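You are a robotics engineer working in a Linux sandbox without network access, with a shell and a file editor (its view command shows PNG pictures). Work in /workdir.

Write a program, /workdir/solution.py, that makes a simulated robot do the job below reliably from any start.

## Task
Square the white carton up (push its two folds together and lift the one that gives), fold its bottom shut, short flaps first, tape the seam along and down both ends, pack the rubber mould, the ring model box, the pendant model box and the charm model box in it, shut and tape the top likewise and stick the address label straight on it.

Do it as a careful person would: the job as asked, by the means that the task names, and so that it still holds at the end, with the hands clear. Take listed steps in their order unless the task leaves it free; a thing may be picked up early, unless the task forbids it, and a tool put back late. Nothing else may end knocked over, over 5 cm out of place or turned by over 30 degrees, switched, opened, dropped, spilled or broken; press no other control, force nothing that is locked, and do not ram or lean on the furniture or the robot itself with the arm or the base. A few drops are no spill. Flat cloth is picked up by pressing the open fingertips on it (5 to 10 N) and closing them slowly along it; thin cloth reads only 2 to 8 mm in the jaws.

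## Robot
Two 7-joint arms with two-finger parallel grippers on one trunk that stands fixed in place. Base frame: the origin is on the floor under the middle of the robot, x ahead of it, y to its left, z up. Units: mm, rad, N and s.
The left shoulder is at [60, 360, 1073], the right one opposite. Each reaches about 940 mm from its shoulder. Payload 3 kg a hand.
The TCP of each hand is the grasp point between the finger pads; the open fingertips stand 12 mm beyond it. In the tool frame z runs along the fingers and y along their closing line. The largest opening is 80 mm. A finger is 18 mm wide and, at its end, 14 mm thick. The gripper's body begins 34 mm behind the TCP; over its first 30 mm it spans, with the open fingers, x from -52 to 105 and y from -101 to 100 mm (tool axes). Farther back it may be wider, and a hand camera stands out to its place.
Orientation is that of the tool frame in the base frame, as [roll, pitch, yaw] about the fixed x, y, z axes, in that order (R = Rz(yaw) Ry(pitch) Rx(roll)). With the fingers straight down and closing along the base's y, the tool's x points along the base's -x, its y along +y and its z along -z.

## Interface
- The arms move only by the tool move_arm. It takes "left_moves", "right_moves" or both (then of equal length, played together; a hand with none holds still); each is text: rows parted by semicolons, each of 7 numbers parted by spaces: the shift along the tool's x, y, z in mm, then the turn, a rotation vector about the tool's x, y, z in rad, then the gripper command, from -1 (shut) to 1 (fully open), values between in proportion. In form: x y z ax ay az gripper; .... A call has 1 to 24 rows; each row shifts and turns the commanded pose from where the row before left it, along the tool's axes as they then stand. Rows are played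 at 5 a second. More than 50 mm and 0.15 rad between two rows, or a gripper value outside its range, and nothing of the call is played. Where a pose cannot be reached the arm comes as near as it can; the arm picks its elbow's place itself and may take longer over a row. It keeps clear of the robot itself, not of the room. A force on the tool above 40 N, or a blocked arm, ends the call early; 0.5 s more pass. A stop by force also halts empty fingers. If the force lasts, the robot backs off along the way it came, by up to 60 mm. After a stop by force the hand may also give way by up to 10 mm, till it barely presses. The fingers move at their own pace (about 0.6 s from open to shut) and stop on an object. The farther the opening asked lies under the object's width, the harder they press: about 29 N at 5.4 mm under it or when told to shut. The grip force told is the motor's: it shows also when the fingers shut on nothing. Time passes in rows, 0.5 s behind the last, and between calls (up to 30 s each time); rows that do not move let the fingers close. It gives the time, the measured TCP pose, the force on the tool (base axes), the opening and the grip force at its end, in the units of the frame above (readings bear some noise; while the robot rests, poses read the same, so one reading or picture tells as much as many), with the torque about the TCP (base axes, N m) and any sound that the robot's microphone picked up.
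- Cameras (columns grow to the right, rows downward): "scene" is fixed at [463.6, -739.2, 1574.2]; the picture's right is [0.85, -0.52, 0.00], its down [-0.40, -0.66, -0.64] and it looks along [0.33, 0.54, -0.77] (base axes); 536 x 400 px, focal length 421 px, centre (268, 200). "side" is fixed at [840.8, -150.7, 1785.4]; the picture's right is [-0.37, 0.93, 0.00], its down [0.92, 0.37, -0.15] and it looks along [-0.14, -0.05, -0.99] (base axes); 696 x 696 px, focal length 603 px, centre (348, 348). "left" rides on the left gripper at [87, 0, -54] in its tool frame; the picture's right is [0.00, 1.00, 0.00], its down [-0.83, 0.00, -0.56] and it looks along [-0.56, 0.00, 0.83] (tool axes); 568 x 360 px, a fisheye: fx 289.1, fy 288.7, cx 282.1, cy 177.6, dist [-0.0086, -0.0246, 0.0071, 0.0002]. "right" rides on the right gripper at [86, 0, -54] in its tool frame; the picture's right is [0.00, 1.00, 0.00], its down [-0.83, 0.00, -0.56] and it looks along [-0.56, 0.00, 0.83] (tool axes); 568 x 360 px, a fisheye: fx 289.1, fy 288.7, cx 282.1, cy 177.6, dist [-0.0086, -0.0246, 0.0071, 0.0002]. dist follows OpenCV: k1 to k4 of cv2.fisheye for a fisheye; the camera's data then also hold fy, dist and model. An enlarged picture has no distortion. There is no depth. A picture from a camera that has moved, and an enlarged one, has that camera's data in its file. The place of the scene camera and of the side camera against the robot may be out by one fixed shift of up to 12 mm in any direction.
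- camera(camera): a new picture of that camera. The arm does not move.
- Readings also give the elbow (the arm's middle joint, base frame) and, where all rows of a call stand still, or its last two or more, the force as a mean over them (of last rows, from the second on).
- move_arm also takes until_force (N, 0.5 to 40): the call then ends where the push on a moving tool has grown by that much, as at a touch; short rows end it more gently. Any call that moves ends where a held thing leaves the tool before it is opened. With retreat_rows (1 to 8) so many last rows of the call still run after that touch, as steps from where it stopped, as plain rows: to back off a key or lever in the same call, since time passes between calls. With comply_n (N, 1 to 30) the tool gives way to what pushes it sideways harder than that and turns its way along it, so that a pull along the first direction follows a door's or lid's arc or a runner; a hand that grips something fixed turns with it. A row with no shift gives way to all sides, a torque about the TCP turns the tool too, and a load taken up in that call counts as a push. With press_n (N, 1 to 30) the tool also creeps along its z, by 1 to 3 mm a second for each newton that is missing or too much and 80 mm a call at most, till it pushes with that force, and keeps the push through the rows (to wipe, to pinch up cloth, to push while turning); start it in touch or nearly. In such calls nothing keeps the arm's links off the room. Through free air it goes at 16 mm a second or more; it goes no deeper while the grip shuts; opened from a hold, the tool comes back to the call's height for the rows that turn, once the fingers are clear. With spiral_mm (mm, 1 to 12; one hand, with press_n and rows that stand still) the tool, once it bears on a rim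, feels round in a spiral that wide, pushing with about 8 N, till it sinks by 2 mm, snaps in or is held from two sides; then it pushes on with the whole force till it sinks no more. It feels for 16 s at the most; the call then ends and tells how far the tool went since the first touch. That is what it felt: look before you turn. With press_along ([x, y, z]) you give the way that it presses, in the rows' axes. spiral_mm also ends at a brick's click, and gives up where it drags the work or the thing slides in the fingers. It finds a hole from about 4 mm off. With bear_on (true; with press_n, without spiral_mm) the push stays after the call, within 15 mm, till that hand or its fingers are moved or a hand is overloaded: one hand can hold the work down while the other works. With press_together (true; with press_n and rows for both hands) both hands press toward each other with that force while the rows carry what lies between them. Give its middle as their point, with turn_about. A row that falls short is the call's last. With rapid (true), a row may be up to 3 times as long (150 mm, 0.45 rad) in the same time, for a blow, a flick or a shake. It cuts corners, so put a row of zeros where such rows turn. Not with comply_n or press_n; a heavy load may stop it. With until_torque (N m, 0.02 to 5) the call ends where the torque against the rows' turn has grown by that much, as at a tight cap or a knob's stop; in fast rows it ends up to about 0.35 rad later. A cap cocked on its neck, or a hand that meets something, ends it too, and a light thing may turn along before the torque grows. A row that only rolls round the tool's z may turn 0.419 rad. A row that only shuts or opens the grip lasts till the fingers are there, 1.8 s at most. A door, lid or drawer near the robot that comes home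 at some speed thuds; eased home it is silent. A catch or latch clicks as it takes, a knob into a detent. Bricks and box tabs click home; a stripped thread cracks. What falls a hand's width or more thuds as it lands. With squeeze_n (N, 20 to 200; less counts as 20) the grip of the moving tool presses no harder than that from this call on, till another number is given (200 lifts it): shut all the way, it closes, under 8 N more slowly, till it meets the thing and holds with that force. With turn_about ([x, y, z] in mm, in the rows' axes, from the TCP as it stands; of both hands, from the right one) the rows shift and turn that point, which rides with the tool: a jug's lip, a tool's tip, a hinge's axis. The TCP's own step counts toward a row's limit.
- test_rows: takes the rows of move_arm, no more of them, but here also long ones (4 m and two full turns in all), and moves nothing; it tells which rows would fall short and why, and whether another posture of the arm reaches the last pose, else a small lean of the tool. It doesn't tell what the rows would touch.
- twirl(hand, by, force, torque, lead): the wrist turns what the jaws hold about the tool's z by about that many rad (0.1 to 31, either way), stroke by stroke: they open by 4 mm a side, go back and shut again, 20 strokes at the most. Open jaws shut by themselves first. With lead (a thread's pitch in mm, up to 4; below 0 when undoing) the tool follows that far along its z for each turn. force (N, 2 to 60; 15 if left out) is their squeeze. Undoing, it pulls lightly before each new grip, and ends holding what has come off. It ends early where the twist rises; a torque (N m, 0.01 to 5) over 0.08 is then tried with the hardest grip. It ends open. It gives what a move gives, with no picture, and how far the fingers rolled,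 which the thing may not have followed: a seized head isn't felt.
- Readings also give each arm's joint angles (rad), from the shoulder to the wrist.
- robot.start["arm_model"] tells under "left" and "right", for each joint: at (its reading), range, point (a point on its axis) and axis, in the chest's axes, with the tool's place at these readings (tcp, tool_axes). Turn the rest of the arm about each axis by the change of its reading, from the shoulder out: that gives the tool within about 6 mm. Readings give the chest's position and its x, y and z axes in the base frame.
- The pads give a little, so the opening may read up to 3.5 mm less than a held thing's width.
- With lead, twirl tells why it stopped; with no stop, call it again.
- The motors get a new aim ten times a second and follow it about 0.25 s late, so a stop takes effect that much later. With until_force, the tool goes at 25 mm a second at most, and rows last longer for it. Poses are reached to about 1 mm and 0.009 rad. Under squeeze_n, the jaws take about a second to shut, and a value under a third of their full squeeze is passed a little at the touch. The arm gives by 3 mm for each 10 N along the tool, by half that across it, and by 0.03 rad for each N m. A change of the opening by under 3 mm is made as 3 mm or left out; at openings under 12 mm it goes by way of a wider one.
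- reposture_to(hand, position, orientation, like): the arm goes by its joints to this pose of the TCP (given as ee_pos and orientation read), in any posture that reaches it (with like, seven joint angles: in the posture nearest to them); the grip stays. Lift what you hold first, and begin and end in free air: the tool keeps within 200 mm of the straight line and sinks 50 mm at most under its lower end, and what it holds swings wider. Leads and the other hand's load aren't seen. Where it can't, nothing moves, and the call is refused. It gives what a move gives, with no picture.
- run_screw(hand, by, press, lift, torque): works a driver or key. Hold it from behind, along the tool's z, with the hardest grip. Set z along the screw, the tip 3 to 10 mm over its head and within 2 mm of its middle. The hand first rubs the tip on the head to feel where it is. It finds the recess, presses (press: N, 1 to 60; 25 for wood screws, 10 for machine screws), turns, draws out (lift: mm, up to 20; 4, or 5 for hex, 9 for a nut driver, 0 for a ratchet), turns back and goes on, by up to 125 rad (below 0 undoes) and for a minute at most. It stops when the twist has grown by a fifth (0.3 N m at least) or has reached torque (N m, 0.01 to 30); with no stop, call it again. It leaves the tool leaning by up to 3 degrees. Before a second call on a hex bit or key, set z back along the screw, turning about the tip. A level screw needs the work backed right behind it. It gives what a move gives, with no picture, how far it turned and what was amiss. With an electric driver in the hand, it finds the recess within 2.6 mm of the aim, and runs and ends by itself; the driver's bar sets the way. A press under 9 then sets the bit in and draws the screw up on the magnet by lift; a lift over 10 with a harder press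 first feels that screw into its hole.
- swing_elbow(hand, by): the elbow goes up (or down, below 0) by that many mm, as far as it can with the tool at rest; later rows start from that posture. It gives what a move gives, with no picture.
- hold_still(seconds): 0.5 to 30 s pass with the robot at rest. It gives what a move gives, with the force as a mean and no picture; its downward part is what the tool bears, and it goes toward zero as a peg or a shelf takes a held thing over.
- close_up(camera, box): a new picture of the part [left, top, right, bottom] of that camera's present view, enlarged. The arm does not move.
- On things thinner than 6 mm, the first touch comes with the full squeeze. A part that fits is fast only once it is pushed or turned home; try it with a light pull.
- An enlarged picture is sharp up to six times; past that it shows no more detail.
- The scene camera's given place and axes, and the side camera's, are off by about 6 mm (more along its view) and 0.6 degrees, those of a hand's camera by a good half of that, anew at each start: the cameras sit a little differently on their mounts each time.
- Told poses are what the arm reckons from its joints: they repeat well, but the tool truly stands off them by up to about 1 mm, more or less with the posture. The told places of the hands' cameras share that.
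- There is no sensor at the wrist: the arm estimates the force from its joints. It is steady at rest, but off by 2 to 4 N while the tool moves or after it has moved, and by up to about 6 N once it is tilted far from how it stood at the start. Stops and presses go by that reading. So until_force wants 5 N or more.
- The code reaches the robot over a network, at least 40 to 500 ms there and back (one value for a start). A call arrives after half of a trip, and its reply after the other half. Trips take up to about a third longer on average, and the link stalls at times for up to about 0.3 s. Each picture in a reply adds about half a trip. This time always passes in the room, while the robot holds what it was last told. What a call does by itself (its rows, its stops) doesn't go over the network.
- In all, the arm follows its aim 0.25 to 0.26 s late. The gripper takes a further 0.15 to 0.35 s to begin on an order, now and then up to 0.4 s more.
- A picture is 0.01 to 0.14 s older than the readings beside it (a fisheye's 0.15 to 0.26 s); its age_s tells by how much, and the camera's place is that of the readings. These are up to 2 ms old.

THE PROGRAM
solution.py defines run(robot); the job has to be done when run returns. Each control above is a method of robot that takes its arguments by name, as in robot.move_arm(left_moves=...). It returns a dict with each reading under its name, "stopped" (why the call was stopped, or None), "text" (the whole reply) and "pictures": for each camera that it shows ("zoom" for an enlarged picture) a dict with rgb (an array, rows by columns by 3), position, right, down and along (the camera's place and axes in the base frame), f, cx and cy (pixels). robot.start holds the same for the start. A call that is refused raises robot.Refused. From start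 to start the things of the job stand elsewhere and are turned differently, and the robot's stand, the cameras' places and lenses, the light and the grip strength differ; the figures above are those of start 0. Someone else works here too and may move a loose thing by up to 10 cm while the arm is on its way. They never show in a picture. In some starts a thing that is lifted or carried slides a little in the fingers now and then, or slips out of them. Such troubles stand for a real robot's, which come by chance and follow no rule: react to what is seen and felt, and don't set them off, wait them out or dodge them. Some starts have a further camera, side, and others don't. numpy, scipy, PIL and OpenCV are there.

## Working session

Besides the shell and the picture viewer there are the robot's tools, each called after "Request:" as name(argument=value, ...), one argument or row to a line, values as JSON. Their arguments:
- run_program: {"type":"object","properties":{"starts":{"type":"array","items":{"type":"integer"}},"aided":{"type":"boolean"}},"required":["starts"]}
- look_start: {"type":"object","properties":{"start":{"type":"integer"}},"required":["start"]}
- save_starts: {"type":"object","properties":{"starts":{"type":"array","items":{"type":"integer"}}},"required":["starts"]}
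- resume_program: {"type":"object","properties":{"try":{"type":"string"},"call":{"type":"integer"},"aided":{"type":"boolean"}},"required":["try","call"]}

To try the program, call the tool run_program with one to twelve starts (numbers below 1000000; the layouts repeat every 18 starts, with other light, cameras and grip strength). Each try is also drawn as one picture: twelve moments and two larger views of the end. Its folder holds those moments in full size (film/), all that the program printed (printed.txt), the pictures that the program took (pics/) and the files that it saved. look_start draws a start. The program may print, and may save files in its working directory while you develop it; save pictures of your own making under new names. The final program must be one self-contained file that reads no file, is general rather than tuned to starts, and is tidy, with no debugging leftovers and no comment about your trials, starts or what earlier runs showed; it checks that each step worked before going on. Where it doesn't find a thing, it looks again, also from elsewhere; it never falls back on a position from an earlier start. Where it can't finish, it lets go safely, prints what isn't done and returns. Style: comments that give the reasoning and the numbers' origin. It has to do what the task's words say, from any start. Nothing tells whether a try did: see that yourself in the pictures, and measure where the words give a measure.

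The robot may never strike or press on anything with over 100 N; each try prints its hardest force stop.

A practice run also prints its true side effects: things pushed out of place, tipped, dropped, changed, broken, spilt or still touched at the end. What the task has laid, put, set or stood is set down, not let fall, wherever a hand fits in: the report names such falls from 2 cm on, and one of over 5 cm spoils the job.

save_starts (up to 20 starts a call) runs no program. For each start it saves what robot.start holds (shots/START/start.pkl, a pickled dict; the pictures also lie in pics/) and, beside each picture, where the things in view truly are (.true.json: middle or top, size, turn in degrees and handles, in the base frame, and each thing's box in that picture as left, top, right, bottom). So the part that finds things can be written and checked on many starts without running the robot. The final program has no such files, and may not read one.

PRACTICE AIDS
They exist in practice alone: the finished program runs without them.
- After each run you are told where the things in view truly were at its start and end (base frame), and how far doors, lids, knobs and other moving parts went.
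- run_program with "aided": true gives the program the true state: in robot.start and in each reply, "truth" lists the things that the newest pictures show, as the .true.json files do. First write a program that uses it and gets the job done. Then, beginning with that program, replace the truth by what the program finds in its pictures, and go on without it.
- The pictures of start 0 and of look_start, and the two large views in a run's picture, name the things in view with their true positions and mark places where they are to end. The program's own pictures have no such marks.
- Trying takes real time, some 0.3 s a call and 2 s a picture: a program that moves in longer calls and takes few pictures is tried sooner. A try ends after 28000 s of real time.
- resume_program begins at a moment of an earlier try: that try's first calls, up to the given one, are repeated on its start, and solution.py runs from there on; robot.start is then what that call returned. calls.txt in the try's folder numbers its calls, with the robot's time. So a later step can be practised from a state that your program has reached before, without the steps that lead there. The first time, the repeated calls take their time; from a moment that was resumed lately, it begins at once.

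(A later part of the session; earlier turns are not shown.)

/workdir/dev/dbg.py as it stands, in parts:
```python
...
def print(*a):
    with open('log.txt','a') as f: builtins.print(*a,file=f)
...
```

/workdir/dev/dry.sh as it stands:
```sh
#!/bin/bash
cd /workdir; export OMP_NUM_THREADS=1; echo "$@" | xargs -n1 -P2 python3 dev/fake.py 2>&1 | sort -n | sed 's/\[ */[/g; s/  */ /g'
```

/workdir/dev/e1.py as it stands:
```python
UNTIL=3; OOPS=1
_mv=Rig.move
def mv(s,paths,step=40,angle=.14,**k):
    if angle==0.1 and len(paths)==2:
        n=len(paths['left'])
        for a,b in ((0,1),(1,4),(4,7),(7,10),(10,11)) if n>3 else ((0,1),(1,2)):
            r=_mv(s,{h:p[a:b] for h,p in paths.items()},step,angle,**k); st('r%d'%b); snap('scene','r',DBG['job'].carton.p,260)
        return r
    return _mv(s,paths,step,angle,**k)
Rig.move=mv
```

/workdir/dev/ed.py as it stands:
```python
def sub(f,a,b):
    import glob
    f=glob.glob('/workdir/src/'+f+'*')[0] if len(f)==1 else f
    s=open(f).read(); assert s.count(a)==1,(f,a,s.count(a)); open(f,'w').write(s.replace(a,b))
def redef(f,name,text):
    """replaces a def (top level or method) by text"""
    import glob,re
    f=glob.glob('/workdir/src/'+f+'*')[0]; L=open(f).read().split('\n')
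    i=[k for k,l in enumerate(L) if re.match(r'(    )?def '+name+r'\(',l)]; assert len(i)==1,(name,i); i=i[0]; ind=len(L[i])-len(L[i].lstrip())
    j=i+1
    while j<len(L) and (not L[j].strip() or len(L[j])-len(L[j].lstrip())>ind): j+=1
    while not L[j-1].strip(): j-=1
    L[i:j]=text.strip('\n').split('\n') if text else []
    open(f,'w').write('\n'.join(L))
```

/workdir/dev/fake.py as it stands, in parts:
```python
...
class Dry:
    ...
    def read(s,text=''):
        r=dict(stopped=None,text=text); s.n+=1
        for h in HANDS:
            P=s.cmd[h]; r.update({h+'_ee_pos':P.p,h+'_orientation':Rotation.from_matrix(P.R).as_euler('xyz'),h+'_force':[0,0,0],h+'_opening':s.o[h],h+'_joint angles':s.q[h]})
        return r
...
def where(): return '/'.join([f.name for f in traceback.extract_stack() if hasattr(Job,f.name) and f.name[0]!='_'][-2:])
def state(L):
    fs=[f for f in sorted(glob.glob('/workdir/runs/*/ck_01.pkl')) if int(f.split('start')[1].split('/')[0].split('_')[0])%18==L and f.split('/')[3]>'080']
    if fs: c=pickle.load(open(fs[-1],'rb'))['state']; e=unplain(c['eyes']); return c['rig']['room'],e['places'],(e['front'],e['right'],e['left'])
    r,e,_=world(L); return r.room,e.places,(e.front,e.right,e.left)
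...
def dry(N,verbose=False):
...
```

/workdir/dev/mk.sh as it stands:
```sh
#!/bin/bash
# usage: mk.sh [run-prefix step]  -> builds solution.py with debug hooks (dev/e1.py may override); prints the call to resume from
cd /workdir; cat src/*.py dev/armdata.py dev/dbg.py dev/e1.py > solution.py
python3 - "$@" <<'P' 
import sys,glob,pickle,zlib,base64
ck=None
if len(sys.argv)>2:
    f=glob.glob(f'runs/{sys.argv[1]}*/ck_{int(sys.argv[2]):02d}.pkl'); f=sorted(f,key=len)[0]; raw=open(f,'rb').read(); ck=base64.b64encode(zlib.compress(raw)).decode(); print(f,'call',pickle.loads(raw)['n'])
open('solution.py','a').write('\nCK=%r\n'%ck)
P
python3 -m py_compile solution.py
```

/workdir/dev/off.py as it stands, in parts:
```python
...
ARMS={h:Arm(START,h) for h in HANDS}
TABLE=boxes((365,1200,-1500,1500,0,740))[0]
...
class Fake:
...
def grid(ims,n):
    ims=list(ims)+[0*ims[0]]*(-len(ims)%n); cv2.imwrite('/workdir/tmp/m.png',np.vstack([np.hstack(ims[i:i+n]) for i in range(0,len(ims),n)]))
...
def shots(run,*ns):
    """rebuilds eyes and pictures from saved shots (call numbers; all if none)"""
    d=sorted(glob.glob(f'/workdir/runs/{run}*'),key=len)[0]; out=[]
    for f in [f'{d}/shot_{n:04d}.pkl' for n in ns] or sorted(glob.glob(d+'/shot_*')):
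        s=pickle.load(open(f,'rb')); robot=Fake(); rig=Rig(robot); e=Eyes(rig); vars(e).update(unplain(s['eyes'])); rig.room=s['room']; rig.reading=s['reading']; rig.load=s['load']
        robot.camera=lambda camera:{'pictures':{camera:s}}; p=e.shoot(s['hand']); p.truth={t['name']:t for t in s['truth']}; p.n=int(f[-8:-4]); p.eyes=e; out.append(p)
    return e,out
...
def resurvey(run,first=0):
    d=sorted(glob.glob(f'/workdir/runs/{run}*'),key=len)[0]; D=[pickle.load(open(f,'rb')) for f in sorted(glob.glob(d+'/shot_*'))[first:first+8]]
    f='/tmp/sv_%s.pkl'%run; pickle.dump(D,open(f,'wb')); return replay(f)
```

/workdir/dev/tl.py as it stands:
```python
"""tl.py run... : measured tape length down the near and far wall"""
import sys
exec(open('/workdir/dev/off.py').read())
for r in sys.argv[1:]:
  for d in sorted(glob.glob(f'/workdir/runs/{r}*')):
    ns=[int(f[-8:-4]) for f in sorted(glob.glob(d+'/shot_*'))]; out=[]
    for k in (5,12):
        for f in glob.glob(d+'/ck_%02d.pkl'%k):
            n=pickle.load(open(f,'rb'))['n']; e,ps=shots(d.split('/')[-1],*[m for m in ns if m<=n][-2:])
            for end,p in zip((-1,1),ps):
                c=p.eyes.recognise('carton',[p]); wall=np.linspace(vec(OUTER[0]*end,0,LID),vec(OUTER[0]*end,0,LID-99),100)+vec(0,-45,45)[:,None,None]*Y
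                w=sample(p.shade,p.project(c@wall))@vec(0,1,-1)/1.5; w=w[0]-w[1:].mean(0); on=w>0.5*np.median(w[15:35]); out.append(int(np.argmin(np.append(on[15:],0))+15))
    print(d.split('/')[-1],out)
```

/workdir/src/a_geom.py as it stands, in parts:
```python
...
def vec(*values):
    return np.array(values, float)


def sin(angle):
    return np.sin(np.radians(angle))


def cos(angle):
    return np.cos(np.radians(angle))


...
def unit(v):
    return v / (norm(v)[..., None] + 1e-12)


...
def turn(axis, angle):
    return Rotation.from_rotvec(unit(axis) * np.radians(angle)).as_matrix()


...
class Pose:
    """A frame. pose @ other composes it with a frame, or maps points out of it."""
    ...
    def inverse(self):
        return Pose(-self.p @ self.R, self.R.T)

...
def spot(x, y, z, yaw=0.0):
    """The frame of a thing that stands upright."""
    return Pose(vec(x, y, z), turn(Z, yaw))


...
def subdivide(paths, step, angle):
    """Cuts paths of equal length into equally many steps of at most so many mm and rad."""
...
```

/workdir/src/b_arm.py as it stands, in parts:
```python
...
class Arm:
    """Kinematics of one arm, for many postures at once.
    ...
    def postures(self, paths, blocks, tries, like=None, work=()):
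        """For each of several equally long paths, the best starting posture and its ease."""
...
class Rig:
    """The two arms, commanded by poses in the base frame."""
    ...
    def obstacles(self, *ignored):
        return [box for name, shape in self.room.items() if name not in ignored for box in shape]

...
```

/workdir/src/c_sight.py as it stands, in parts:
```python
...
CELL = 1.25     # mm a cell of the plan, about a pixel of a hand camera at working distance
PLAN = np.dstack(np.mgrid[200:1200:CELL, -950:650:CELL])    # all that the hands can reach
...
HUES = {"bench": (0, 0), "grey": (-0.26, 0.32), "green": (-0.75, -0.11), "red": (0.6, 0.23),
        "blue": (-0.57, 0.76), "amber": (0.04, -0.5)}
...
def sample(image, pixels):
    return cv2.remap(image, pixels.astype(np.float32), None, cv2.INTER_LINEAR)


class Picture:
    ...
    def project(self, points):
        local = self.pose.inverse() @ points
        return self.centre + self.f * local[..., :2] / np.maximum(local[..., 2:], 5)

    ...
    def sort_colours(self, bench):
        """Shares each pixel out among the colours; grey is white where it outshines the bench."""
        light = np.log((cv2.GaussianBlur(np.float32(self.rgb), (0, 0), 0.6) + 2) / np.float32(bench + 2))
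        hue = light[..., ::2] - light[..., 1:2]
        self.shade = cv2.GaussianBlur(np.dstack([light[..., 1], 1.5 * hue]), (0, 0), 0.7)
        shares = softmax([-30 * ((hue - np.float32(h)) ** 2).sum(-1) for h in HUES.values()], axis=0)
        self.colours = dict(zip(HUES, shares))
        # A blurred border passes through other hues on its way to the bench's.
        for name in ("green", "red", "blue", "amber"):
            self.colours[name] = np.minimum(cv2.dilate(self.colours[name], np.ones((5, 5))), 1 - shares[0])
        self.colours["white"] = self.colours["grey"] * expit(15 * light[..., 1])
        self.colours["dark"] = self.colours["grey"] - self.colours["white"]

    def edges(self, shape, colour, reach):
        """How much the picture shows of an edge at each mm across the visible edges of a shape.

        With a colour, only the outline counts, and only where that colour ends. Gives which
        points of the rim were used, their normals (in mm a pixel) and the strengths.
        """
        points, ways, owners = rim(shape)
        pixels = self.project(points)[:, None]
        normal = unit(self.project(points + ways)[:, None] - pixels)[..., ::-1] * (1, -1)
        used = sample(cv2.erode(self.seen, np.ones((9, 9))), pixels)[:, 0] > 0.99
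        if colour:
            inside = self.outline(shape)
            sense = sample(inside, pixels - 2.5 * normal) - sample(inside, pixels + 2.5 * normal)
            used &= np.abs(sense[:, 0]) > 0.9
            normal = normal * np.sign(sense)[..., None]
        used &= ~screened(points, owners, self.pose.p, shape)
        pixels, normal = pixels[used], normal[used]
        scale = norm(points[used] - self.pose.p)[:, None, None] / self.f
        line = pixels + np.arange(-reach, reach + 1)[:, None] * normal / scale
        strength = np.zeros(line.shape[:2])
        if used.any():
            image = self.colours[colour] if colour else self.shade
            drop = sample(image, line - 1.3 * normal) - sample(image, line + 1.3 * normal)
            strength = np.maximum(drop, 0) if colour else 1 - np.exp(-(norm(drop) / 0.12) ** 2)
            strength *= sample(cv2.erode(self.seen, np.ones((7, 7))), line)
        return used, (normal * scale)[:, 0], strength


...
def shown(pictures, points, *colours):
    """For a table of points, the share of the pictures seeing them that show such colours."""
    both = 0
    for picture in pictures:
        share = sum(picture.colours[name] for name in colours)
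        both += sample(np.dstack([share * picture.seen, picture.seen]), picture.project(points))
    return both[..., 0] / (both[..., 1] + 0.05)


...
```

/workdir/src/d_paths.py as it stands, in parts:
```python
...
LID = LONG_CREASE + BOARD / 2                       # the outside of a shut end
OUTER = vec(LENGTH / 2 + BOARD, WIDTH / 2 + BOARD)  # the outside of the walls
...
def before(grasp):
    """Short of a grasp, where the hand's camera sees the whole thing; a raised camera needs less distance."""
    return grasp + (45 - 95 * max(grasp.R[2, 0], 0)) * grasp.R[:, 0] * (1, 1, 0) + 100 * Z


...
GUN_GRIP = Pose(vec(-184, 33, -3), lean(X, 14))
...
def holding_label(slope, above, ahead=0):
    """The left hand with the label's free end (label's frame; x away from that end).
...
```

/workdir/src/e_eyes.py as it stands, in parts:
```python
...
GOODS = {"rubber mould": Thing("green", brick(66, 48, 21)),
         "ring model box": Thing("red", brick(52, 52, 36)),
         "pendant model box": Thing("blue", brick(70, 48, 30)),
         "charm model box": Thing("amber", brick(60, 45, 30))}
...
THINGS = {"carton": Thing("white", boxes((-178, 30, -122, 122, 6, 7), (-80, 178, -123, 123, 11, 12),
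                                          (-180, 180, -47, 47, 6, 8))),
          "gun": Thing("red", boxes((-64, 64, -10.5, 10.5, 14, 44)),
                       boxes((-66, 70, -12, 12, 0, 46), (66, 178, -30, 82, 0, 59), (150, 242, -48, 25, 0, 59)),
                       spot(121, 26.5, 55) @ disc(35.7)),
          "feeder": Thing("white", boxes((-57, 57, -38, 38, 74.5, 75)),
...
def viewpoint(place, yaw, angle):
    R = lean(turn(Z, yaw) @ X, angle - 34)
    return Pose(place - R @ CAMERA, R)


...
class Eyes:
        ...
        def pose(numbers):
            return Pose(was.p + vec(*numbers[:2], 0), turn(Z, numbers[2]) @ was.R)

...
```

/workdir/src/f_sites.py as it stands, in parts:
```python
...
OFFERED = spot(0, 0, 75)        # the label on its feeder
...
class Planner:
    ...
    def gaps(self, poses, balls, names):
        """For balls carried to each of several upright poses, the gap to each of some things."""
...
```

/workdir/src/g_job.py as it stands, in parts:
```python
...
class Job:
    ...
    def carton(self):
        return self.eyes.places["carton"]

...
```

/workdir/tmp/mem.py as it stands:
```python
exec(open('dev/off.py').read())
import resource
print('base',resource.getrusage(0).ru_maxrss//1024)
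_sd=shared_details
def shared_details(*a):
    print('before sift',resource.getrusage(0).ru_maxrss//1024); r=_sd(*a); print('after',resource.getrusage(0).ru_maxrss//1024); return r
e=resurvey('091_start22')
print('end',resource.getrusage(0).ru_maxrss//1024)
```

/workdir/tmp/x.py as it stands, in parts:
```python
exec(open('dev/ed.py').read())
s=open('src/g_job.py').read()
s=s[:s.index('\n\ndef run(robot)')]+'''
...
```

View /workdir/tmp/m.png

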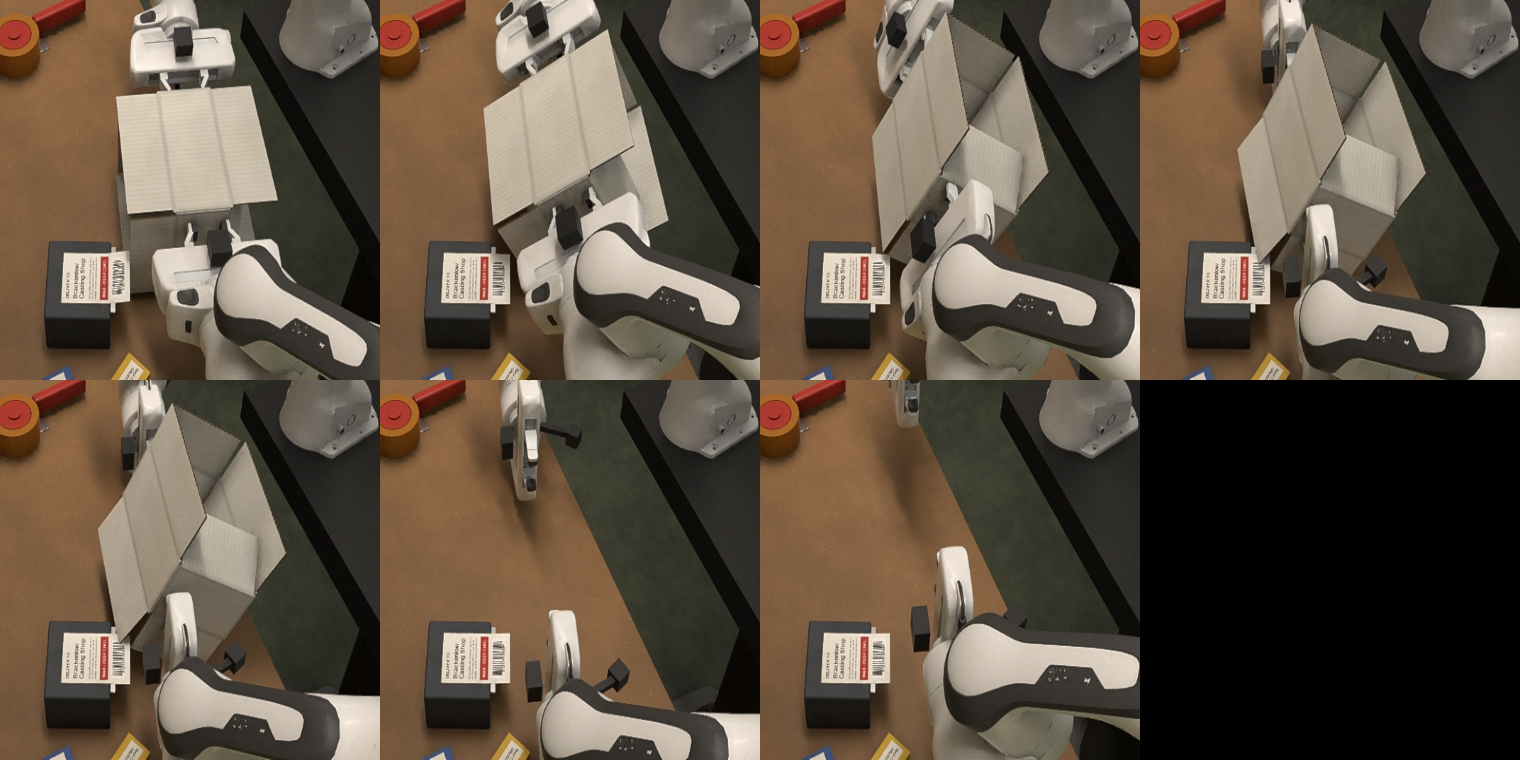

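```bash
cd /workdir && cat > dev/sv.py <<'E'
"""sv.py run name half n... : crops of saved shots round a thing"""
import sys
exec(open('/workdir/dev/off.py').read())
e,ps=shots(sys.argv[1],*map(int,sys.argv[4:])); h=int(sys.argv[3]); ims=[]
for p in ps:
    c=p.project(p.eyes.places[[n for n in THINGS if n.startswith(sys.argv[2])][0]].p+10*Z); im=cv2.getRectSubPix(p.rgb[:,:,::-1].copy(),(2*h,2*h),tuple(map(float,c)))[::-1,::-1].copy()
    im=cv2.resize(im,(340,340)); cv2.putText(im,str(p.n),(2,14),0,.5,(0,0,255),1); ims.append(im)
grid(ims,min(4,len(ims)))
E
ls runs/091_start16 | grep shot | tr '\n' ' ' | sed 's/shot_0//g; s/.pkl//g'; python3 dev/sv.py 091_start16 carton 130 288 296 411 415 2>&1 | tail -1; grep -c . runs/091_start16/log.txt; grep -A60 "#327" runs/091_start16/log.txt | grep -v "see [^c]\|see ch" | head -42 | cut -c1-170; python3 dev/tl.py 091
```

```text
005 009 013 018 024 028 033 037 046 054 064 065 080 084 100 105 123 127 130 134 138 141 144 147 150 157 166 169 177 187 188 199 200 215 216 225 226 234 244 247 284 288 296 303 307 312 316 320 324 327 330 333 336 341 351 356 366 369 407 411 415 421 424 427 430 433 436 439 445 454 459 469 472 512 516 520 171
  site [592. -80. 864.] 0  [ 0.25  0.25  0.06 80.  ] 86s
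   hop left True d0.39 err 0.01 31.7s [-0.27 -0.64  0.16  2.39  0.1   1.39 -0.15] [-0.07 -0.57  0.52  2.57  0.31  1.12  0.24] 
  see carton #341 [702.2 -60.8 863.9] 29.2 moved 7.8 4.6 q92/1 sk88.6 [90. 90. 90. 90.] TRUE [703. -61. 864.] y29.0 sk[88.7] Kb90 Kt-4 fb90 ft1 lb90 
  see carton #351 [592.4 -81.5 863.9] 0.9 moved 1.6 0.9 q90/1 sk87.5 [90. 90. 90. 90.] TRUE [593.  -81.2 864. ] y1.0 sk[88.7] Kb90 Kt-1 fb90 ft-1 lb90 rb90 
picked t=664 r p[ 668.  -576.4  895.3] F[-0.7  2.5 -5.2] o22.0
  INHAND gun [-0.  1.  1.]
  INHAND gun [-0.  1.  1.]
  see carton #369 [592.7 -81.8 863.9] 1.3 moved 0.4 0.4 q93/1 sk89.0 [90. 90. 90. 90.] TRUE [593.  -81.2 864. ] y1.0 sk[88.7] Kb90 fb90 lb90 rb90 
hold t=687 l p[530.7 -84.6 927.4] F[-0.9  0.8 11.4] o70.0
draw aim [133.  -0. -60.] dev [-2.2  1.4  0.9] sw 10 F [ 0.7  4.2 -3. ] o22.0 L [-1.  1. 12.]
   heard rip
start aim [83. -0. 13.] dev [10.4 -1.5 -3.7] sw 20 F [10.5  3.6 -3.5] o24.8 L [-6.  1. 13.]
   heard rip
draw aim [88. -0.  9.] dev [-5.   2.3  6.5] sw 22 F [4.  4.3 5.7] o22.0 L [-3.  1. 11.]
  press aim [89. -0. 11.] dev [-5.2  1.8  4.7] sw 21 F [2.4 4.5 2.7] o22.0 L [-4.  1. 12.]
   heard rip
draw aim [40.  0. 11.] dev [-3.6  2.3  4.6] sw 16 F [3.8 4.1 5.3] o22.0 L [-3.  1. 12.]
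slid t=701 l p[609.3 -83.6 927.4] F[-5.2  0.3 14.3] o70.0 | r p[ 791.7  -71.9 1098.3] F[ 0.   3.7 -1.8] o22.0
   heard rip, rip, rip
   heard rip, rip
draw aim [-100.    0.   11.] dev [1.6 1.8 4.9] sw -15 F [3.9 4.1 7.3] o22.0 L [-3.  1. -0.]
   heard rip
draw aim [-123.    0.   -9.] dev [-2.2  1.7 -0.8] sw -69 F [ 0.8  4.1 -3.8] o22.0 L [-2. -0. 14.]
bear aim [-119.    0.   -9.] dev [-5.2  2.  -3.3] sw -68 F [-5.5  4.9 -3.2] o22.0 L [ 2. -0. 13.]
   heard rip
draw aim [-113.    0.  -57.] dev [-6.6  3.7 -5.9] sw -68 F [-8.2  4.5 -1.8] o22.0 L [ 4. -1. 14.]
draw aim [-119.    0.  -57.] dev [0.5 2.8 0.8] sw -45 F [ 0.4  4.  -5.6] o22.0 L [ 2.  1. 14.]
   heard snap
draw aim [-118.    0.  -57.] dev [-0.5  1.3  0.7] sw -41 F [ 1.5  5.  -3.6] o22.0 L [ 2.  0. 13.]
draw aim [-142.    0.   72.] dev [0.4 1.6 0.7] sw -20 F [ 2.4  5.1 -6.1] o22.0 L [ 1.  0. 12.]
  see carton #411 [673.  -80.6 863.9] 1.6 moved 0.7 0.3 q97/1 sk89.3 [90. 90. 90. 90.] TRUE [673.  -80.5 864. ] y2.0 sk[88.7] Kb90 Kt-2 fb90 lb90 
  see carton #415 [675.9 -81.  863.9] 2.0 moved 2.9 0.4 q97/1 sk86.8 [90. 90. 90. 90.] TRUE [673.2 -80.5 864. ] y2.0 sk[88.7] Kb90 fb90 lb90 rb90 
Trouble: the tape does not run along the seam and down both ends
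OOPS #415 Trouble tape/check
fail t=766 l p[ 499.1   -4.  1094.1] F[-2.2 -0.7  0.2] o70.0 | r p[ 728.  -263.2 1094.3] F[0.4 2.4 0.7] o80.1
  T v02_fail carton [674, -157, 864] y2.0 t90 Kbf=90 fbf=90 ftf=1 lbf=90 lw=88.7 rbf=90
  see carton #421 [672.2 -81.6 863.9] 1.7 moved 3.7 0.3 q94/1 sk88.7 [90. 90. 90. 90.] TRUE [673.2 -80.5 864. ] y2.0 sk[88.7] Kb90 Kt-2 fb90 lb90 rb90 
  site [592. -80. 864.] 0  [ 0.25  0.25  0.05 80.  ] 71s
   hop left True d0.38 err 0.03 31.6s [-0.31 -0.65  0.2   2.39  0.12  1.39 -0.17] [-0.12 -0.58  0.56  2.56  0.34  1.12  0.21] 
  see carton #445 [673.2 -78.6 863.9] 2.0 moved 3.2 0.3 q91/1 sk88.5 [90. 90. 90. 90.] TRUE [673.2 -80.5 864. ] y2.0 sk[88.7] Kb90 fb90 lb90 rb90 
  see carton #454 [592.5 -83.9 863.9] 0.1 moved 3.9 0.1 q90/1 sk87.6 [90. 90. 90. 90.] TRUE [593.5 -82.8 864. ] y0.0 sk[88.7] Kb90 fb90 lb90 rb90 
picked t=853 r p[ 673.7 -573.5  894.9] F[ 0.3  2.5 -4.2] o22.0
091_start12 []
091_start13 []
091_start14 []
091_start15 [59, 61, 97, 99]
091_start16 []
091_start17 [59, 64, 97, 100]
091_start19 []
091_start22 [58, 62, 97, 100]
091_start23 [60, 61]
091_start24 [59, 61, 97, 99]
091_start8 []
091_start9 []
```

View /workdir/tmp/m.png

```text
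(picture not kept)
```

```bash
cd /workdir && export OMP_NUM_THREADS=1; cat > tmp/v.py <<'E'
exec(open('dev/off.py').read())
for x,y,cy in ((673,-80,0),(740,-100,0),(740,-160,-25),(720,20,12)):
  c=spot(x,y,864,cy); t=c@vec(OUTER[0],0,LID)
  print(x,y,cy)
  for dist,slant,aim in ((240,20,0),(240,20,8),(240,35,8),(300,20,8),(300,35,8)):
    row=[]
    for hand,yaws in (('right',(110,130,150,170)),('left',(-110,-130,-150))):
      v=[[viewpoint(t-dist*(turn(Z,cy+a)@vec(sin(slant),0,-cos(slant))),cy+a,slant+aim)] for a in yaws]
      row.append(ARMS[hand].postures(v,[TABLE],24)[1])
    print('  ',dist,slant,aim,*row)
E
python3 tmp/v.py; cat > tmp/v2.py <<'E'
exec(open('dev/off.py').read())
e,ps=shots('091_start22',773); rig=e.rig; f=e.places['feeder']; print(e.left,e.front)
for slope in (30,20,40):
  for sk in (0,10,20,30,-10):
    g=f@OFFERED@Pose(vec(-45,0,0),turn(Z,sk))@(holding_label(slope,0,-25)+45*X); 
    q,ease=rig.arms['left'].postures(subdivide([[before(g),g],[g,g]],50,.2),rig.obstacles(),96); print(slope,sk,ease,rig.gaps('left',q),q[1])
E
python3 tmp/v2.py
```

```text
673 -80 0
   240 20 0 [0.04 0.2  0.35 0.45] [-1. -1. -1.]
   240 20 8 [0.01 0.09 0.16 0.22] [-1. -1. -1.]
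   240 35 8 [ 0.01 -1.   -1.   -1.  ] [-1. -1. -1.]
   300 20 8 [-1. -1. -1. -1.] [-1. -1. -1.]
   300 35 8 [-1. -1. -1. -1.] [-1. -1. -1.]
740 -100 0
   240 20 0 [-1. -1. -1. -1.] [-1. -1. -1.]
   240 20 8 [-1. -1. -1. -1.] [-1. -1. -1.]
   240 35 8 [-1. -1. -1. -1.] [-1. -1. -1.]
   300 20 8 [-1. -1. -1. -1.] [-1. -1. -1.]
   300 35 8 [-1. -1. -1. -1.] [-1. -1. -1.]
740 -160 -25
   240 20 0 [-1.   -1.    0.03  0.17] [-1. -1. -1.]
   240 20 8 [-1.   -1.   -1.   -0.05] [-1. -1. -1.]
   240 35 8 [ 0.03 -1.   -1.   -1.  ] [-1. -1. -1.]
   300 20 8 [-1. -1. -1. -1.] [-1. -1. -1.]
   300 35 8 [-1. -1. -1. -1.] [-1. -1. -1.]
720 20 12
   240 20 0 [-1. -1. -1. -1.] [-1. -1. -1.]
   240 20 8 [-1. -1. -1. -1.] [-1. -1. -1.]
   240 35 8 [-1. -1. -1. -1.] [-1. -1. -1.]
   300 20 8 [-1. -1. -1. -1.] [-1. -1. -1.]
   300 35 8 [-1. -1. -1. -1.] [-1. -1. -1.]
427.5 382.5
30 0 [-0.07 -0.07] [78.58 21.49] [ 0.8   0.45 -0.57  2.41  2.76  0.77  1.98]
30 10 [-0.05 -1.  ] [ 80.96 -28.47] [ 0.78  0.79 -0.52  2.53  0.21 -0.48 -1.37]
30 20 [-0.1 -1. ] [ 83.41 -30.19] [ 0.86  0.76 -0.57  2.55 -0.15 -0.48 -0.94]
30 30 [0.26 0.27] [85.32 16.36] [ 0.02  0.4   0.27  2.4  -2.6   0.76  1.25]
30 -10 [0.29 0.35] [76.9  20.93] [-0.17  0.41  0.29  2.36  2.51  0.66  1.72]
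20 0 [-0.07 -1.  ] [70.73 13.51] [ 1.98 -1.23 -2.12  2.54 -0.2  -0.48 -2.75]
20 10 [-1. -1.] [ 39.82 -61.59] [ 1.08  1.15 -0.88  2.46 -0.31 -0.48 -0.53]
20 20 [-1. -1.] [ 46.51 -75.16] [ 0.92  0.94 -0.6   2.5  -0.06 -0.48 -0.84]
20 30 [0.16 0.27] [77.64  3.23] [ 0.98  0.52 -0.57  2.42 -2.6   0.85  1.67]
20 -10 [0.37 0.37] [69.16  3.23] [-0.78  0.65  0.8   2.38  2.49  0.73  1.36]
40 0 [0.23 0.28] [86.46 21.87] [-1.31  1.39  1.2   2.34 -2.59  0.58 -0.37]
40 10 [0.22 0.22] [88.79 21.21] [-1.31  1.43  1.23  2.41 -2.64  0.81 -0.22]
40 20 [0.26 0.26] [91.13 19.25] [-1.02  0.89  1.13  2.39 -2.6   0.75  0.43]
40 30 [0.42 0.42] [92.9  16.05] [-0.65  0.56  0.87  2.37 -2.44  0.7   0.8 ]
40 -10 [0.36 0.32] [84.78 21.21] [-0.48  0.49  0.65  2.24  2.54  0.3   1.59]
```

```bash
cd /workdir && cat > tmp/ed2.py <<'E'
exec(open('dev/ed.py').read())
sub('c','''        self.colours = dict(zip(HUES, shares))
''','''        colours = dict(zip(HUES, shares))
''')
sub('c','''            self.colours[name] = np.minimum(cv2.dilate(self.colours[name], np.ones((5, 5))), 1 - shares[0])
        self.colours["white"] = self.colours["grey"] * expit(15 * light[..., 1])
        self.colours["dark"] = self.colours["grey"] - self.colours["white"]
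''','''            colours[name] = np.minimum(cv2.dilate(colours[name], np.ones((5, 5))), 1 - shares[0])
        colours["white"] = colours["grey"] * expit(15 * light[..., 1])
        colours["dark"] = colours.pop("grey") - colours["white"]
        self.colours = {name: np.uint8(255 * share + 0.5) for name, share in colours.items()}

    def share(self, *colours):
        return sum(np.float32(self.colours[name]) for name in colours) / 255
''')
sub('c','''self.colours[colour] if colour''','''self.share(colour) if colour''')
sub('c','''        share = sum(picture.colours[name] for name in colours)
        both += sample(np.dstack([share * picture.seen''','''        both += sample(np.dstack([picture.share(*colours) * picture.seen''')
redef('c','shared_details','''def details_in(picture, z):
    """The lines of sight to a picture's 1500 plainest details, and what these look like.

    They are found in a plan at a rough bench height z, where they look alike from all sides;
    strip by strip, to spare memory.
    """
    sift, found = cv2.SIFT_create(contrastThreshold=0.015), []
    for first in range(0, PLAN.shape[1] - 80, 240):
        cells = np.insert(PLAN[:, first:first + 320], 2, z, axis=2)
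        pixels = picture.project(cells)
        seen = cv2.erode(np.uint8(sample(picture.seen, pixels) > 0.99), np.ones((15, 15)))
        seen[:, :40] = seen[:, 280:] = 0
        keys, looks = sift.detectAndCompute(sample(picture.rgb, pixels), seen)
        found += [(key.response, cells[0, 0] + CELL * vec(*key.pt[::-1], 0), looks[i]) for i, key in enumerate(keys)]
    _, places, looks = zip(*sorted(found, key=lambda each: each[0])[-1500:])
    return unit(picture.pose.inverse() @ np.array(places)), np.array(looks)


def shared_details(pictures, z):
    """Pairs of pictures that show the same detail, and their lines of sight to it."""
    rays, looks = zip(*[details_in(picture, z) for picture in pictures])
    views, local = [], []
    for i, j in zip(*np.triu_indices(len(pictures), 1)):
        for best, second in cv2.BFMatcher().knnMatch(looks[i], looks[j], 2):
            if best.distance < 0.75 * second.distance:
                views.append((i, j))
                local.append((rays[i][best.queryIdx], rays[j][best.trainIdx]))
    return np.array(views), np.array(local)
''')
E
python3 tmp/ed2.py; grep -n "colours\[" src/*.py dev/*.py | grep -v "^src/c" | cut -c1-100; export OMP_NUM_THREADS=1; python3 tmp/mem.py; cat > tmp/sv.py <<'E'
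import sys
exec(open('dev/off.py').read())
r=sys.argv[1]; t=time.time(); e,T=resurvey(r)
print(r,'%.0fs'%(time.time()-t),e.front,[ (e.places[n].p[:2]-T[n]['centre'][:2]).round(1).tolist() for n in GOODS if n in T], e.rig.room['leaflet'].mean((0,1)).round(), T.get('carton leaflet',{}).get('centre'))
E
for s in 8 9 12 13 14 15 16 17 19 22 23 24; do echo 091_start$s; done | xargs -n1 -P2 python3 tmp/sv.py 2>&1 | tail -20
```

```text
dev/off.py:16:def classes(p): return np.uint8(sum(p.colours[k][...,None]*np.array(v) for k,v in PAL.
shared_details 163 247
distances 337 352
end 408 150331 52925 15144 1 0 75971 0

091_start9 16s 335.0 [[-0.1, -0.5], [0.2, 0.5], [-0.1, 1.2], [1.1, 0.4]] [ 890. -360.  869.] [908.0, -360.0, 873.0]
091_start8 18s 385.0 [[0.2, 0.4], [0.7, -0.3], [1.1, -0.4], [0.5, 0.5]] [ 945. -338.  869.] None
091_start13 16s 385.0 [[0.0, 1.0], [-0.6, 0.4], [-1.1, 1.0], [0.2, -0.1]] [ 877. -182.  869.] [897.0, -183.0, 873.0]
091_start12 19s 432.5 [[-0.6, -0.1], [-0.4, 0.3], [-0.7, -0.4], [0.9, -0.4]] [ 934. -219.  869.] None
091_start14 16s 385.0 [[0.7, 0.3], [-0.2, 0.1], [0.4, 0.7], [0.4, 0.1]] [ 897. -317.  869.] [913.0, -317.0, 873.0]
091_start15 16s 530.0 [[1.2, 0.5], [1.8, -0.0], [1.1, 0.3], [1.3, -0.2]] [1085. -248.  869.] None
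091_start16 16s 432.5 [[-0.4, -0.2], [-0.1, -0.7], [0.1, -0.3], [-0.2, -0.3]] [ 921. -208.  869.] None
091_start17 16s 432.5 [[0.6, -1.1], [0.7, -0.9], [1.3, -1.2], [2.1, -0.7]] [999. -82. 869.] None
091_start22 15s 382.5 [[-1.0, 0.7], [-1.1, 0.5], [-1.7, 1.8], [-1.2, 0.5]] [ 917. -178.  869.] [936.0, -175.0, 873.0]
091_start19 19s 432.5 [[0.9, -0.3], [1.2, 0.9], [0.4, 0.4], [0.9, 0.4]] [ 966. -227.  869.] None
091_start23 15s 435.0 [[0.4, -0.1], [0.7, 0.9], [0.8, 0.8], [0.9, 1.0]] [ 962. -280.  869.] None
091_start24 16s 432.5 [[-1.2, 0.7], [-0.7, 0.5], [0.1, 0.7], [0.5, -0.2]] [ 940. -214.  869.] None
```

```bash
cd /workdir && : > dev/e1.py && dev/mk.sh && cat dev/fake.py | cut -c1-220 && (timeout 570 dev/dry.sh 8 4 2>&1 | tail -30)
```

```text
"""kinematics-only dry run of the whole job: python3 dev/fake.py layouts..."""
import sys,builtins,traceback
exec(open('/workdir/dev/off.py').read())
LOG=[]
def print(*a): LOG.append(' '.join(map(str,a)))
def st(*a): pass
snap=tr=gr=st
class Dry:
    class Refused(Exception): pass
    def __init__(s):
        s.start=START; s.q={h:vec(*START[h+'_joint angles']) for h in HANDS}; s.cmd={h:s.fk(h) for h in HANDS}; s.o=dict.fromkeys(HANDS,80.); s.n=0; s.worst=(1,'')
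        s.start=dict(START,**s.read())
    def fk(s,h): p,R=ARMS[h].forward(s.q[h][None])[:2]; return Pose(p[0],R[0])
    def read(s,text=''):
        r=dict(stopped=None,text=text); s.n+=1
        for h in HANDS:
            P=s.cmd[h]; r.update({h+'_ee_pos':P.p,h+'_orientation':Rotation.from_matrix(P.R).as_euler('xyz'),h+'_force':[0,0,0],h+'_opening':s.o[h],h+'_joint angles':s.q[h]})
        return r
    def move_arm(s,**k):
        text=''; rig=s.job.rig; rows={h:[vec(*map(float,r.split())) for r in k[h+'_moves'].split(';')] for h in HANDS if h+'_moves' in k}
        for i in range(len(list(rows.values())[0])):
            for h in rows:
                r=rows[h][i]; s.cmd[h]=P=s.cmd[h]@Pose(r[:3],Rotation.from_rotvec(r[3:6]).as_matrix()); o=40*(r[6]+1)
                if o>0: s.o[h]=o; s.shut=getattr(s,'shut',set())-{h}
                elif h not in getattr(s,'shut',()):
                    s.o[h]=0; s.shut|={h}
                    for n in ['gun',*GOODS]:
                        if n in rig.room and distances(P.p[None],rig.room[n])[0]<8: s.o[h]=np.ptp(s.job.eyes.places[n]@THINGS[n].shape@P.R[:,1])
                q,e=ARMS[h].follow(s.q[h][None],P.p[None],P.R[None],6); s.q[h]=q[0]
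                if e[0]<s.worst[0]: s.worst=(round(e[0],2),h[0]+':'+where())
                if e[0]<=-1: text+=h+' hand out of'; s.cmd[h]=s.fk(h)
            a,b=[ARMS[h].balls(s.q[h][None])[0] for h in HANDS]; g=(norm(a[:,None,:3]-b[:,:3])-a[:,None,3]-b[:,3]).min()
            if g<s.near[0] and 'fold_long' not in where(): s.near=(round(g),where())
            for h,B in zip(HANDS,(a,b)):
                for n in ['leaflet','feeder','gun','neighbours',*GOODS]:
                    if n in rig.room and distances(s.cmd[h].p[None],rig.room[n])[0]>30:
                        g=clearance(B,rig.room[n])
                        if g<s.hit[0] and not (n=='feeder' and 'take_label' in where()): s.hit=(round(float(g)),n.split()[0],where())
        return s.read(text)
    def reposture_to(s,hand,like,**k): s.q[hand]=vec(*like); s.cmd[hand]=s.fk(hand); return s.read()
def where(): return '/'.join([f.name for f in traceback.extract_stack() if hasattr(Job,f.name) and f.name[0]!='_'][-2:])
def state(L):
    fs=[f for f in sorted(glob.glob('/workdir/runs/*/ck_01.pkl')) if int(f.split('start')[1].split('/')[0].split('_')[0])%18==L and f.split('/')[3]>'080']
    if fs: c=pickle.load(open(fs[-1],'rb'))['state']; e=unplain(c['eyes']); return c['rig']['room'],e['places'],(e['front'],e['right'],e['left'])
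    r,e,_=world(L); return r.room,e.places,(e.front,e.right,e.left)
_check=check
def check(w,c):
    if 'between the hands' not in c and 'label' not in c: _check(w,c)
shown=lambda *a:np.ones(1); locate=lambda s,g,*a:(g,1)
def dry(N,verbose=False):
    rng=np.random.default_rng(N); LOG.clear()
    robot=Dry(); robot.near=robot.hit=(99,''); job=robot.job=Job(robot); rig,e=job.rig,job.eyes; rig.room,e.places,(e.front,e.right,e.left)=state(N%18); e.top=740
    e.shoot=lambda h:1; e.flap=lambda k,p:e.upper[k]; e.taped=e.sees_packed=lambda *a:True
    def rec(n,p):
        P=e.places[n]; k=1 if n=='carton' else .4; return e.place(n,Pose(P.p+k*vec(*rng.normal(0,1.5,2),0),turn(Z,k*rng.normal(0,.5))@P.R))
    e.recognise=rec
    def touch(h,by,force=6): rig.shift(h,by-10*unit(by),step=20); return rig.pose(h)
    def bear(h,f,along=-Z,most=20): rig.shift(h,.6*f*along); return .6*f*along
    rig.touch,rig.bear=touch,bear; rig.heard=lambda s:s=='rip'
    _site=job.planner.site
    def site(*a): w,r=_site(*a); print('site','same' if r is a[0] else '%d,%d,%d'%(*r.p[:2],r.yaw),('+%d '%w.onward)*(w.onward>0)+'e%d;'%(100*job.planner.last[0])); return w,r
    job.planner.site=site; t=time.time(); res='ok'
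    try:
        for name,step in job.steps[1:]: step()
    except Trouble as x: res='FAIL %s: %s @%s'%(name,x,'/'.join(f.name for f in traceback.extract_tb(x.__traceback__)[1:]))
    builtins.print(N,res,'%ds'%(time.time()-t),'n%d'%robot.n,'ease',*robot.worst,'arms',*robot.near,'hit',*robot.hit,'|',' '.join(l[5:] if l[0]=='s' else l.split()[1][:3]+('!' if 'True' in l else '') for l in LOG if l.st
    return job
if __name__=='__main__':
    for N in sys.argv[1:]: job=dry(int(N))
4 FAIL stick the label on: the left arm cannot reach its work @address/take_label/hover/travel 231s n595 ease 0.15 r:tape/draw_tape arms 59 pack/pick hit 3 feeder pack/pick | 557,-220,-113 e25; 605,-100,-3 +80 e25; 647,-120,23 e25; rub 617,-120,-23 e24; rub! 590,-120,-7 +80 e25; 602,-160,-11 e25;
8 FAIL tape the bottom: the right arm did not reach its pose @<lambda>/tape/draw_tape/draw/go/move 133s n226 ease -1.0 r:tape/draw_tape arms 76 tape/draw_tape hit 14 neighbours put/let_go | 485,-20,-101 e23; rub rin pen 515,-160,-11 +200 e23;
```

```bash
cd /workdir && export OMP_NUM_THREADS=1; cat > tmp/v2.py <<'E'
__name__='x'
exec(open('dev/fake.py').read())
for L in range(18):
    room,pl,_=state(L); rig=Rig(Fake()); rig.room=room; f=pl['feeder']; out=[]
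    P=[f@OFFERED@peeling(s) for s in (30,35,40,45)]
    q,ease=rig.arms['left'].postures(subdivide([[before(p[0])]+p for p in P],50,.2),rig.obstacles('carton',*GOODS),32)
    P=[f@OFFERED@[holding_label(s,*k) for k in ((0,-25),(0,0),(40,0),(110,-30))] for s in (30,35,40,45)]
    print(L,f.p[:2].round(),round(f.yaw),ease,rig.arms['left'].postures(subdivide([[before(p[0])]+p for p in P],50,.2),rig.obstacles('carton',*GOODS),200)[1])
E
python3 tmp/v2.py > tmp/o1 & cat > tmp/v3.py <<'E'
__name__='x'
exec(open('dev/fake.py').read())
_go=Rig.go
def go(s,h,p,**k):
    try: return _go(s,h,p,**k)
    finally:
        if h=='right' and 'tape' in where(): builtins.print(where(),(s.robot.job.carton.inverse()@s.aim[h]@GUN_GRIP.inverse()).p.round(),s.robot.q[h],s.robot.worst[0])
Rig.go=go
_p=Arm.postures
def postures(s,paths,*a,**k):
    r=_p(s,paths,*a,**k)
    if len(paths)==1 and len(paths[0])>25: builtins.print('plan',where(),len(paths[0]),r)
    return r
Arm.postures=postures
dry(8)
E
python3 tmp/v3.py | tail -32; wait; cat tmp/o1
```

```text
plan fold/bring 27 (array([[ 0.1 ,  0.55,  0.13,  1.33, -0.19,  1.34, -0.96]]), array([0.61]))
plan fold/bring 27 (array([[ 0.06,  0.44,  0.21,  1.52, -0.22,  1.26, -1.04]]), array([0.69]))
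plan fold/bring 27 (array([[ 2.19, -0.92, -1.52,  1.88, -1.  ,  1.56, -0.46]]), array([0.53]))
plan crease/take_stand 31 (array([[-0.3 , -0.24,  0.66,  2.16,  0.03,  1.24, -1.03]]), array([0.46]))
plan crease/take_stand 31 (array([[-0.34, -0.25,  0.7 ,  2.16,  0.04,  1.24, -1.04]]), array([0.46]))
plan tape/bring 31 (array([[ 2.12, -0.59, -1.85,  1.77,  0.9 ,  0.94,  1.52]]), array([0.24]))
plan tape/bring 27 (array([[ 2.22, -0.91, -1.53,  1.86, -0.98,  1.55, -0.45]]), array([0.55]))
tape/pick [ 33.  -1. 257.] [-0.32 -0.46  0.23  2.48  0.5   1.13 -1.69] 0.12
tape/pick [ 386. -370.  -95.] [-0.33  0.67 -0.03  2.04  0.57  0.26 -1.07] 0.12
tape/pick [ 386. -370.  -95.] [-0.33  0.67 -0.03  2.04  0.57  0.26 -1.07] 0.12
tape/pick [ 386. -370.   35.] [-0.23  0.38 -0.17  2.11  0.42  0.49 -0.92] 0.12
plan tape 43 (array([[-1.05,  0.63,  1.33,  1.78,  0.85,  0.91,  1.54]]), array([0.24]))
tape [140.  -0. 155.] [-1.05  0.63  1.33  1.78  0.85  0.91  1.54] 0.12
plan draw_tape/take_stand 29 (array([[-0.12,  0.47,  1.18,  1.89, -0.7 ,  1.02,  1.14]]), array([0.32]))
tape/draw_tape [132.  -0. -10.] [-0.95  0.85  1.19  1.91  0.84  0.75  1.27] 0.12
draw_tape/start_tape [83. -0. 63.] [-1.    0.74  1.23  1.9   0.88  0.87  1.55] 0.12
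tape/draw_tape [88. -0. 59.] [-1.01  0.73  1.24  1.92  0.89  0.85  1.5 ] 0.12
draw_tape/press_roller [87. -0. 55.] [-1.01  0.73  1.24  1.93  0.89  0.85  1.49] 0.12
draw_tape/press_roller [85. -0. 51.] [-1.01  0.74  1.24  1.94  0.89  0.84  1.48] 0.12
draw_tape/press_roller [84. -0. 47.] [-1.01  0.74  1.24  1.94  0.9   0.84  1.47] 0.12
tape/draw_tape [37. -3. 48.] [-1.23  0.65  1.44  2.17  1.02  0.78  1.31] 0.12
tape/draw_tape [-97.  -3.  48.] [-1.4   0.77  1.69  2.33  1.05  0.5   0.79] 0.12
tape/draw_tape [-107.   -1.   35.] [-1.43  1.63  1.4   2.94  0.1  -0.39  0.07] -1.0
8 FAIL tape the bottom: the right arm did not reach its pose @<lambda>/tape/draw_tape/draw/go/go/move 137s n226 ease -1.0 r:tape/draw_tape arms 76 tape/draw_tape hit 14 neighbours put/let_go | 485,-20,-101 e23; rub rin pen 515,-160,-11 +200 e23;
```

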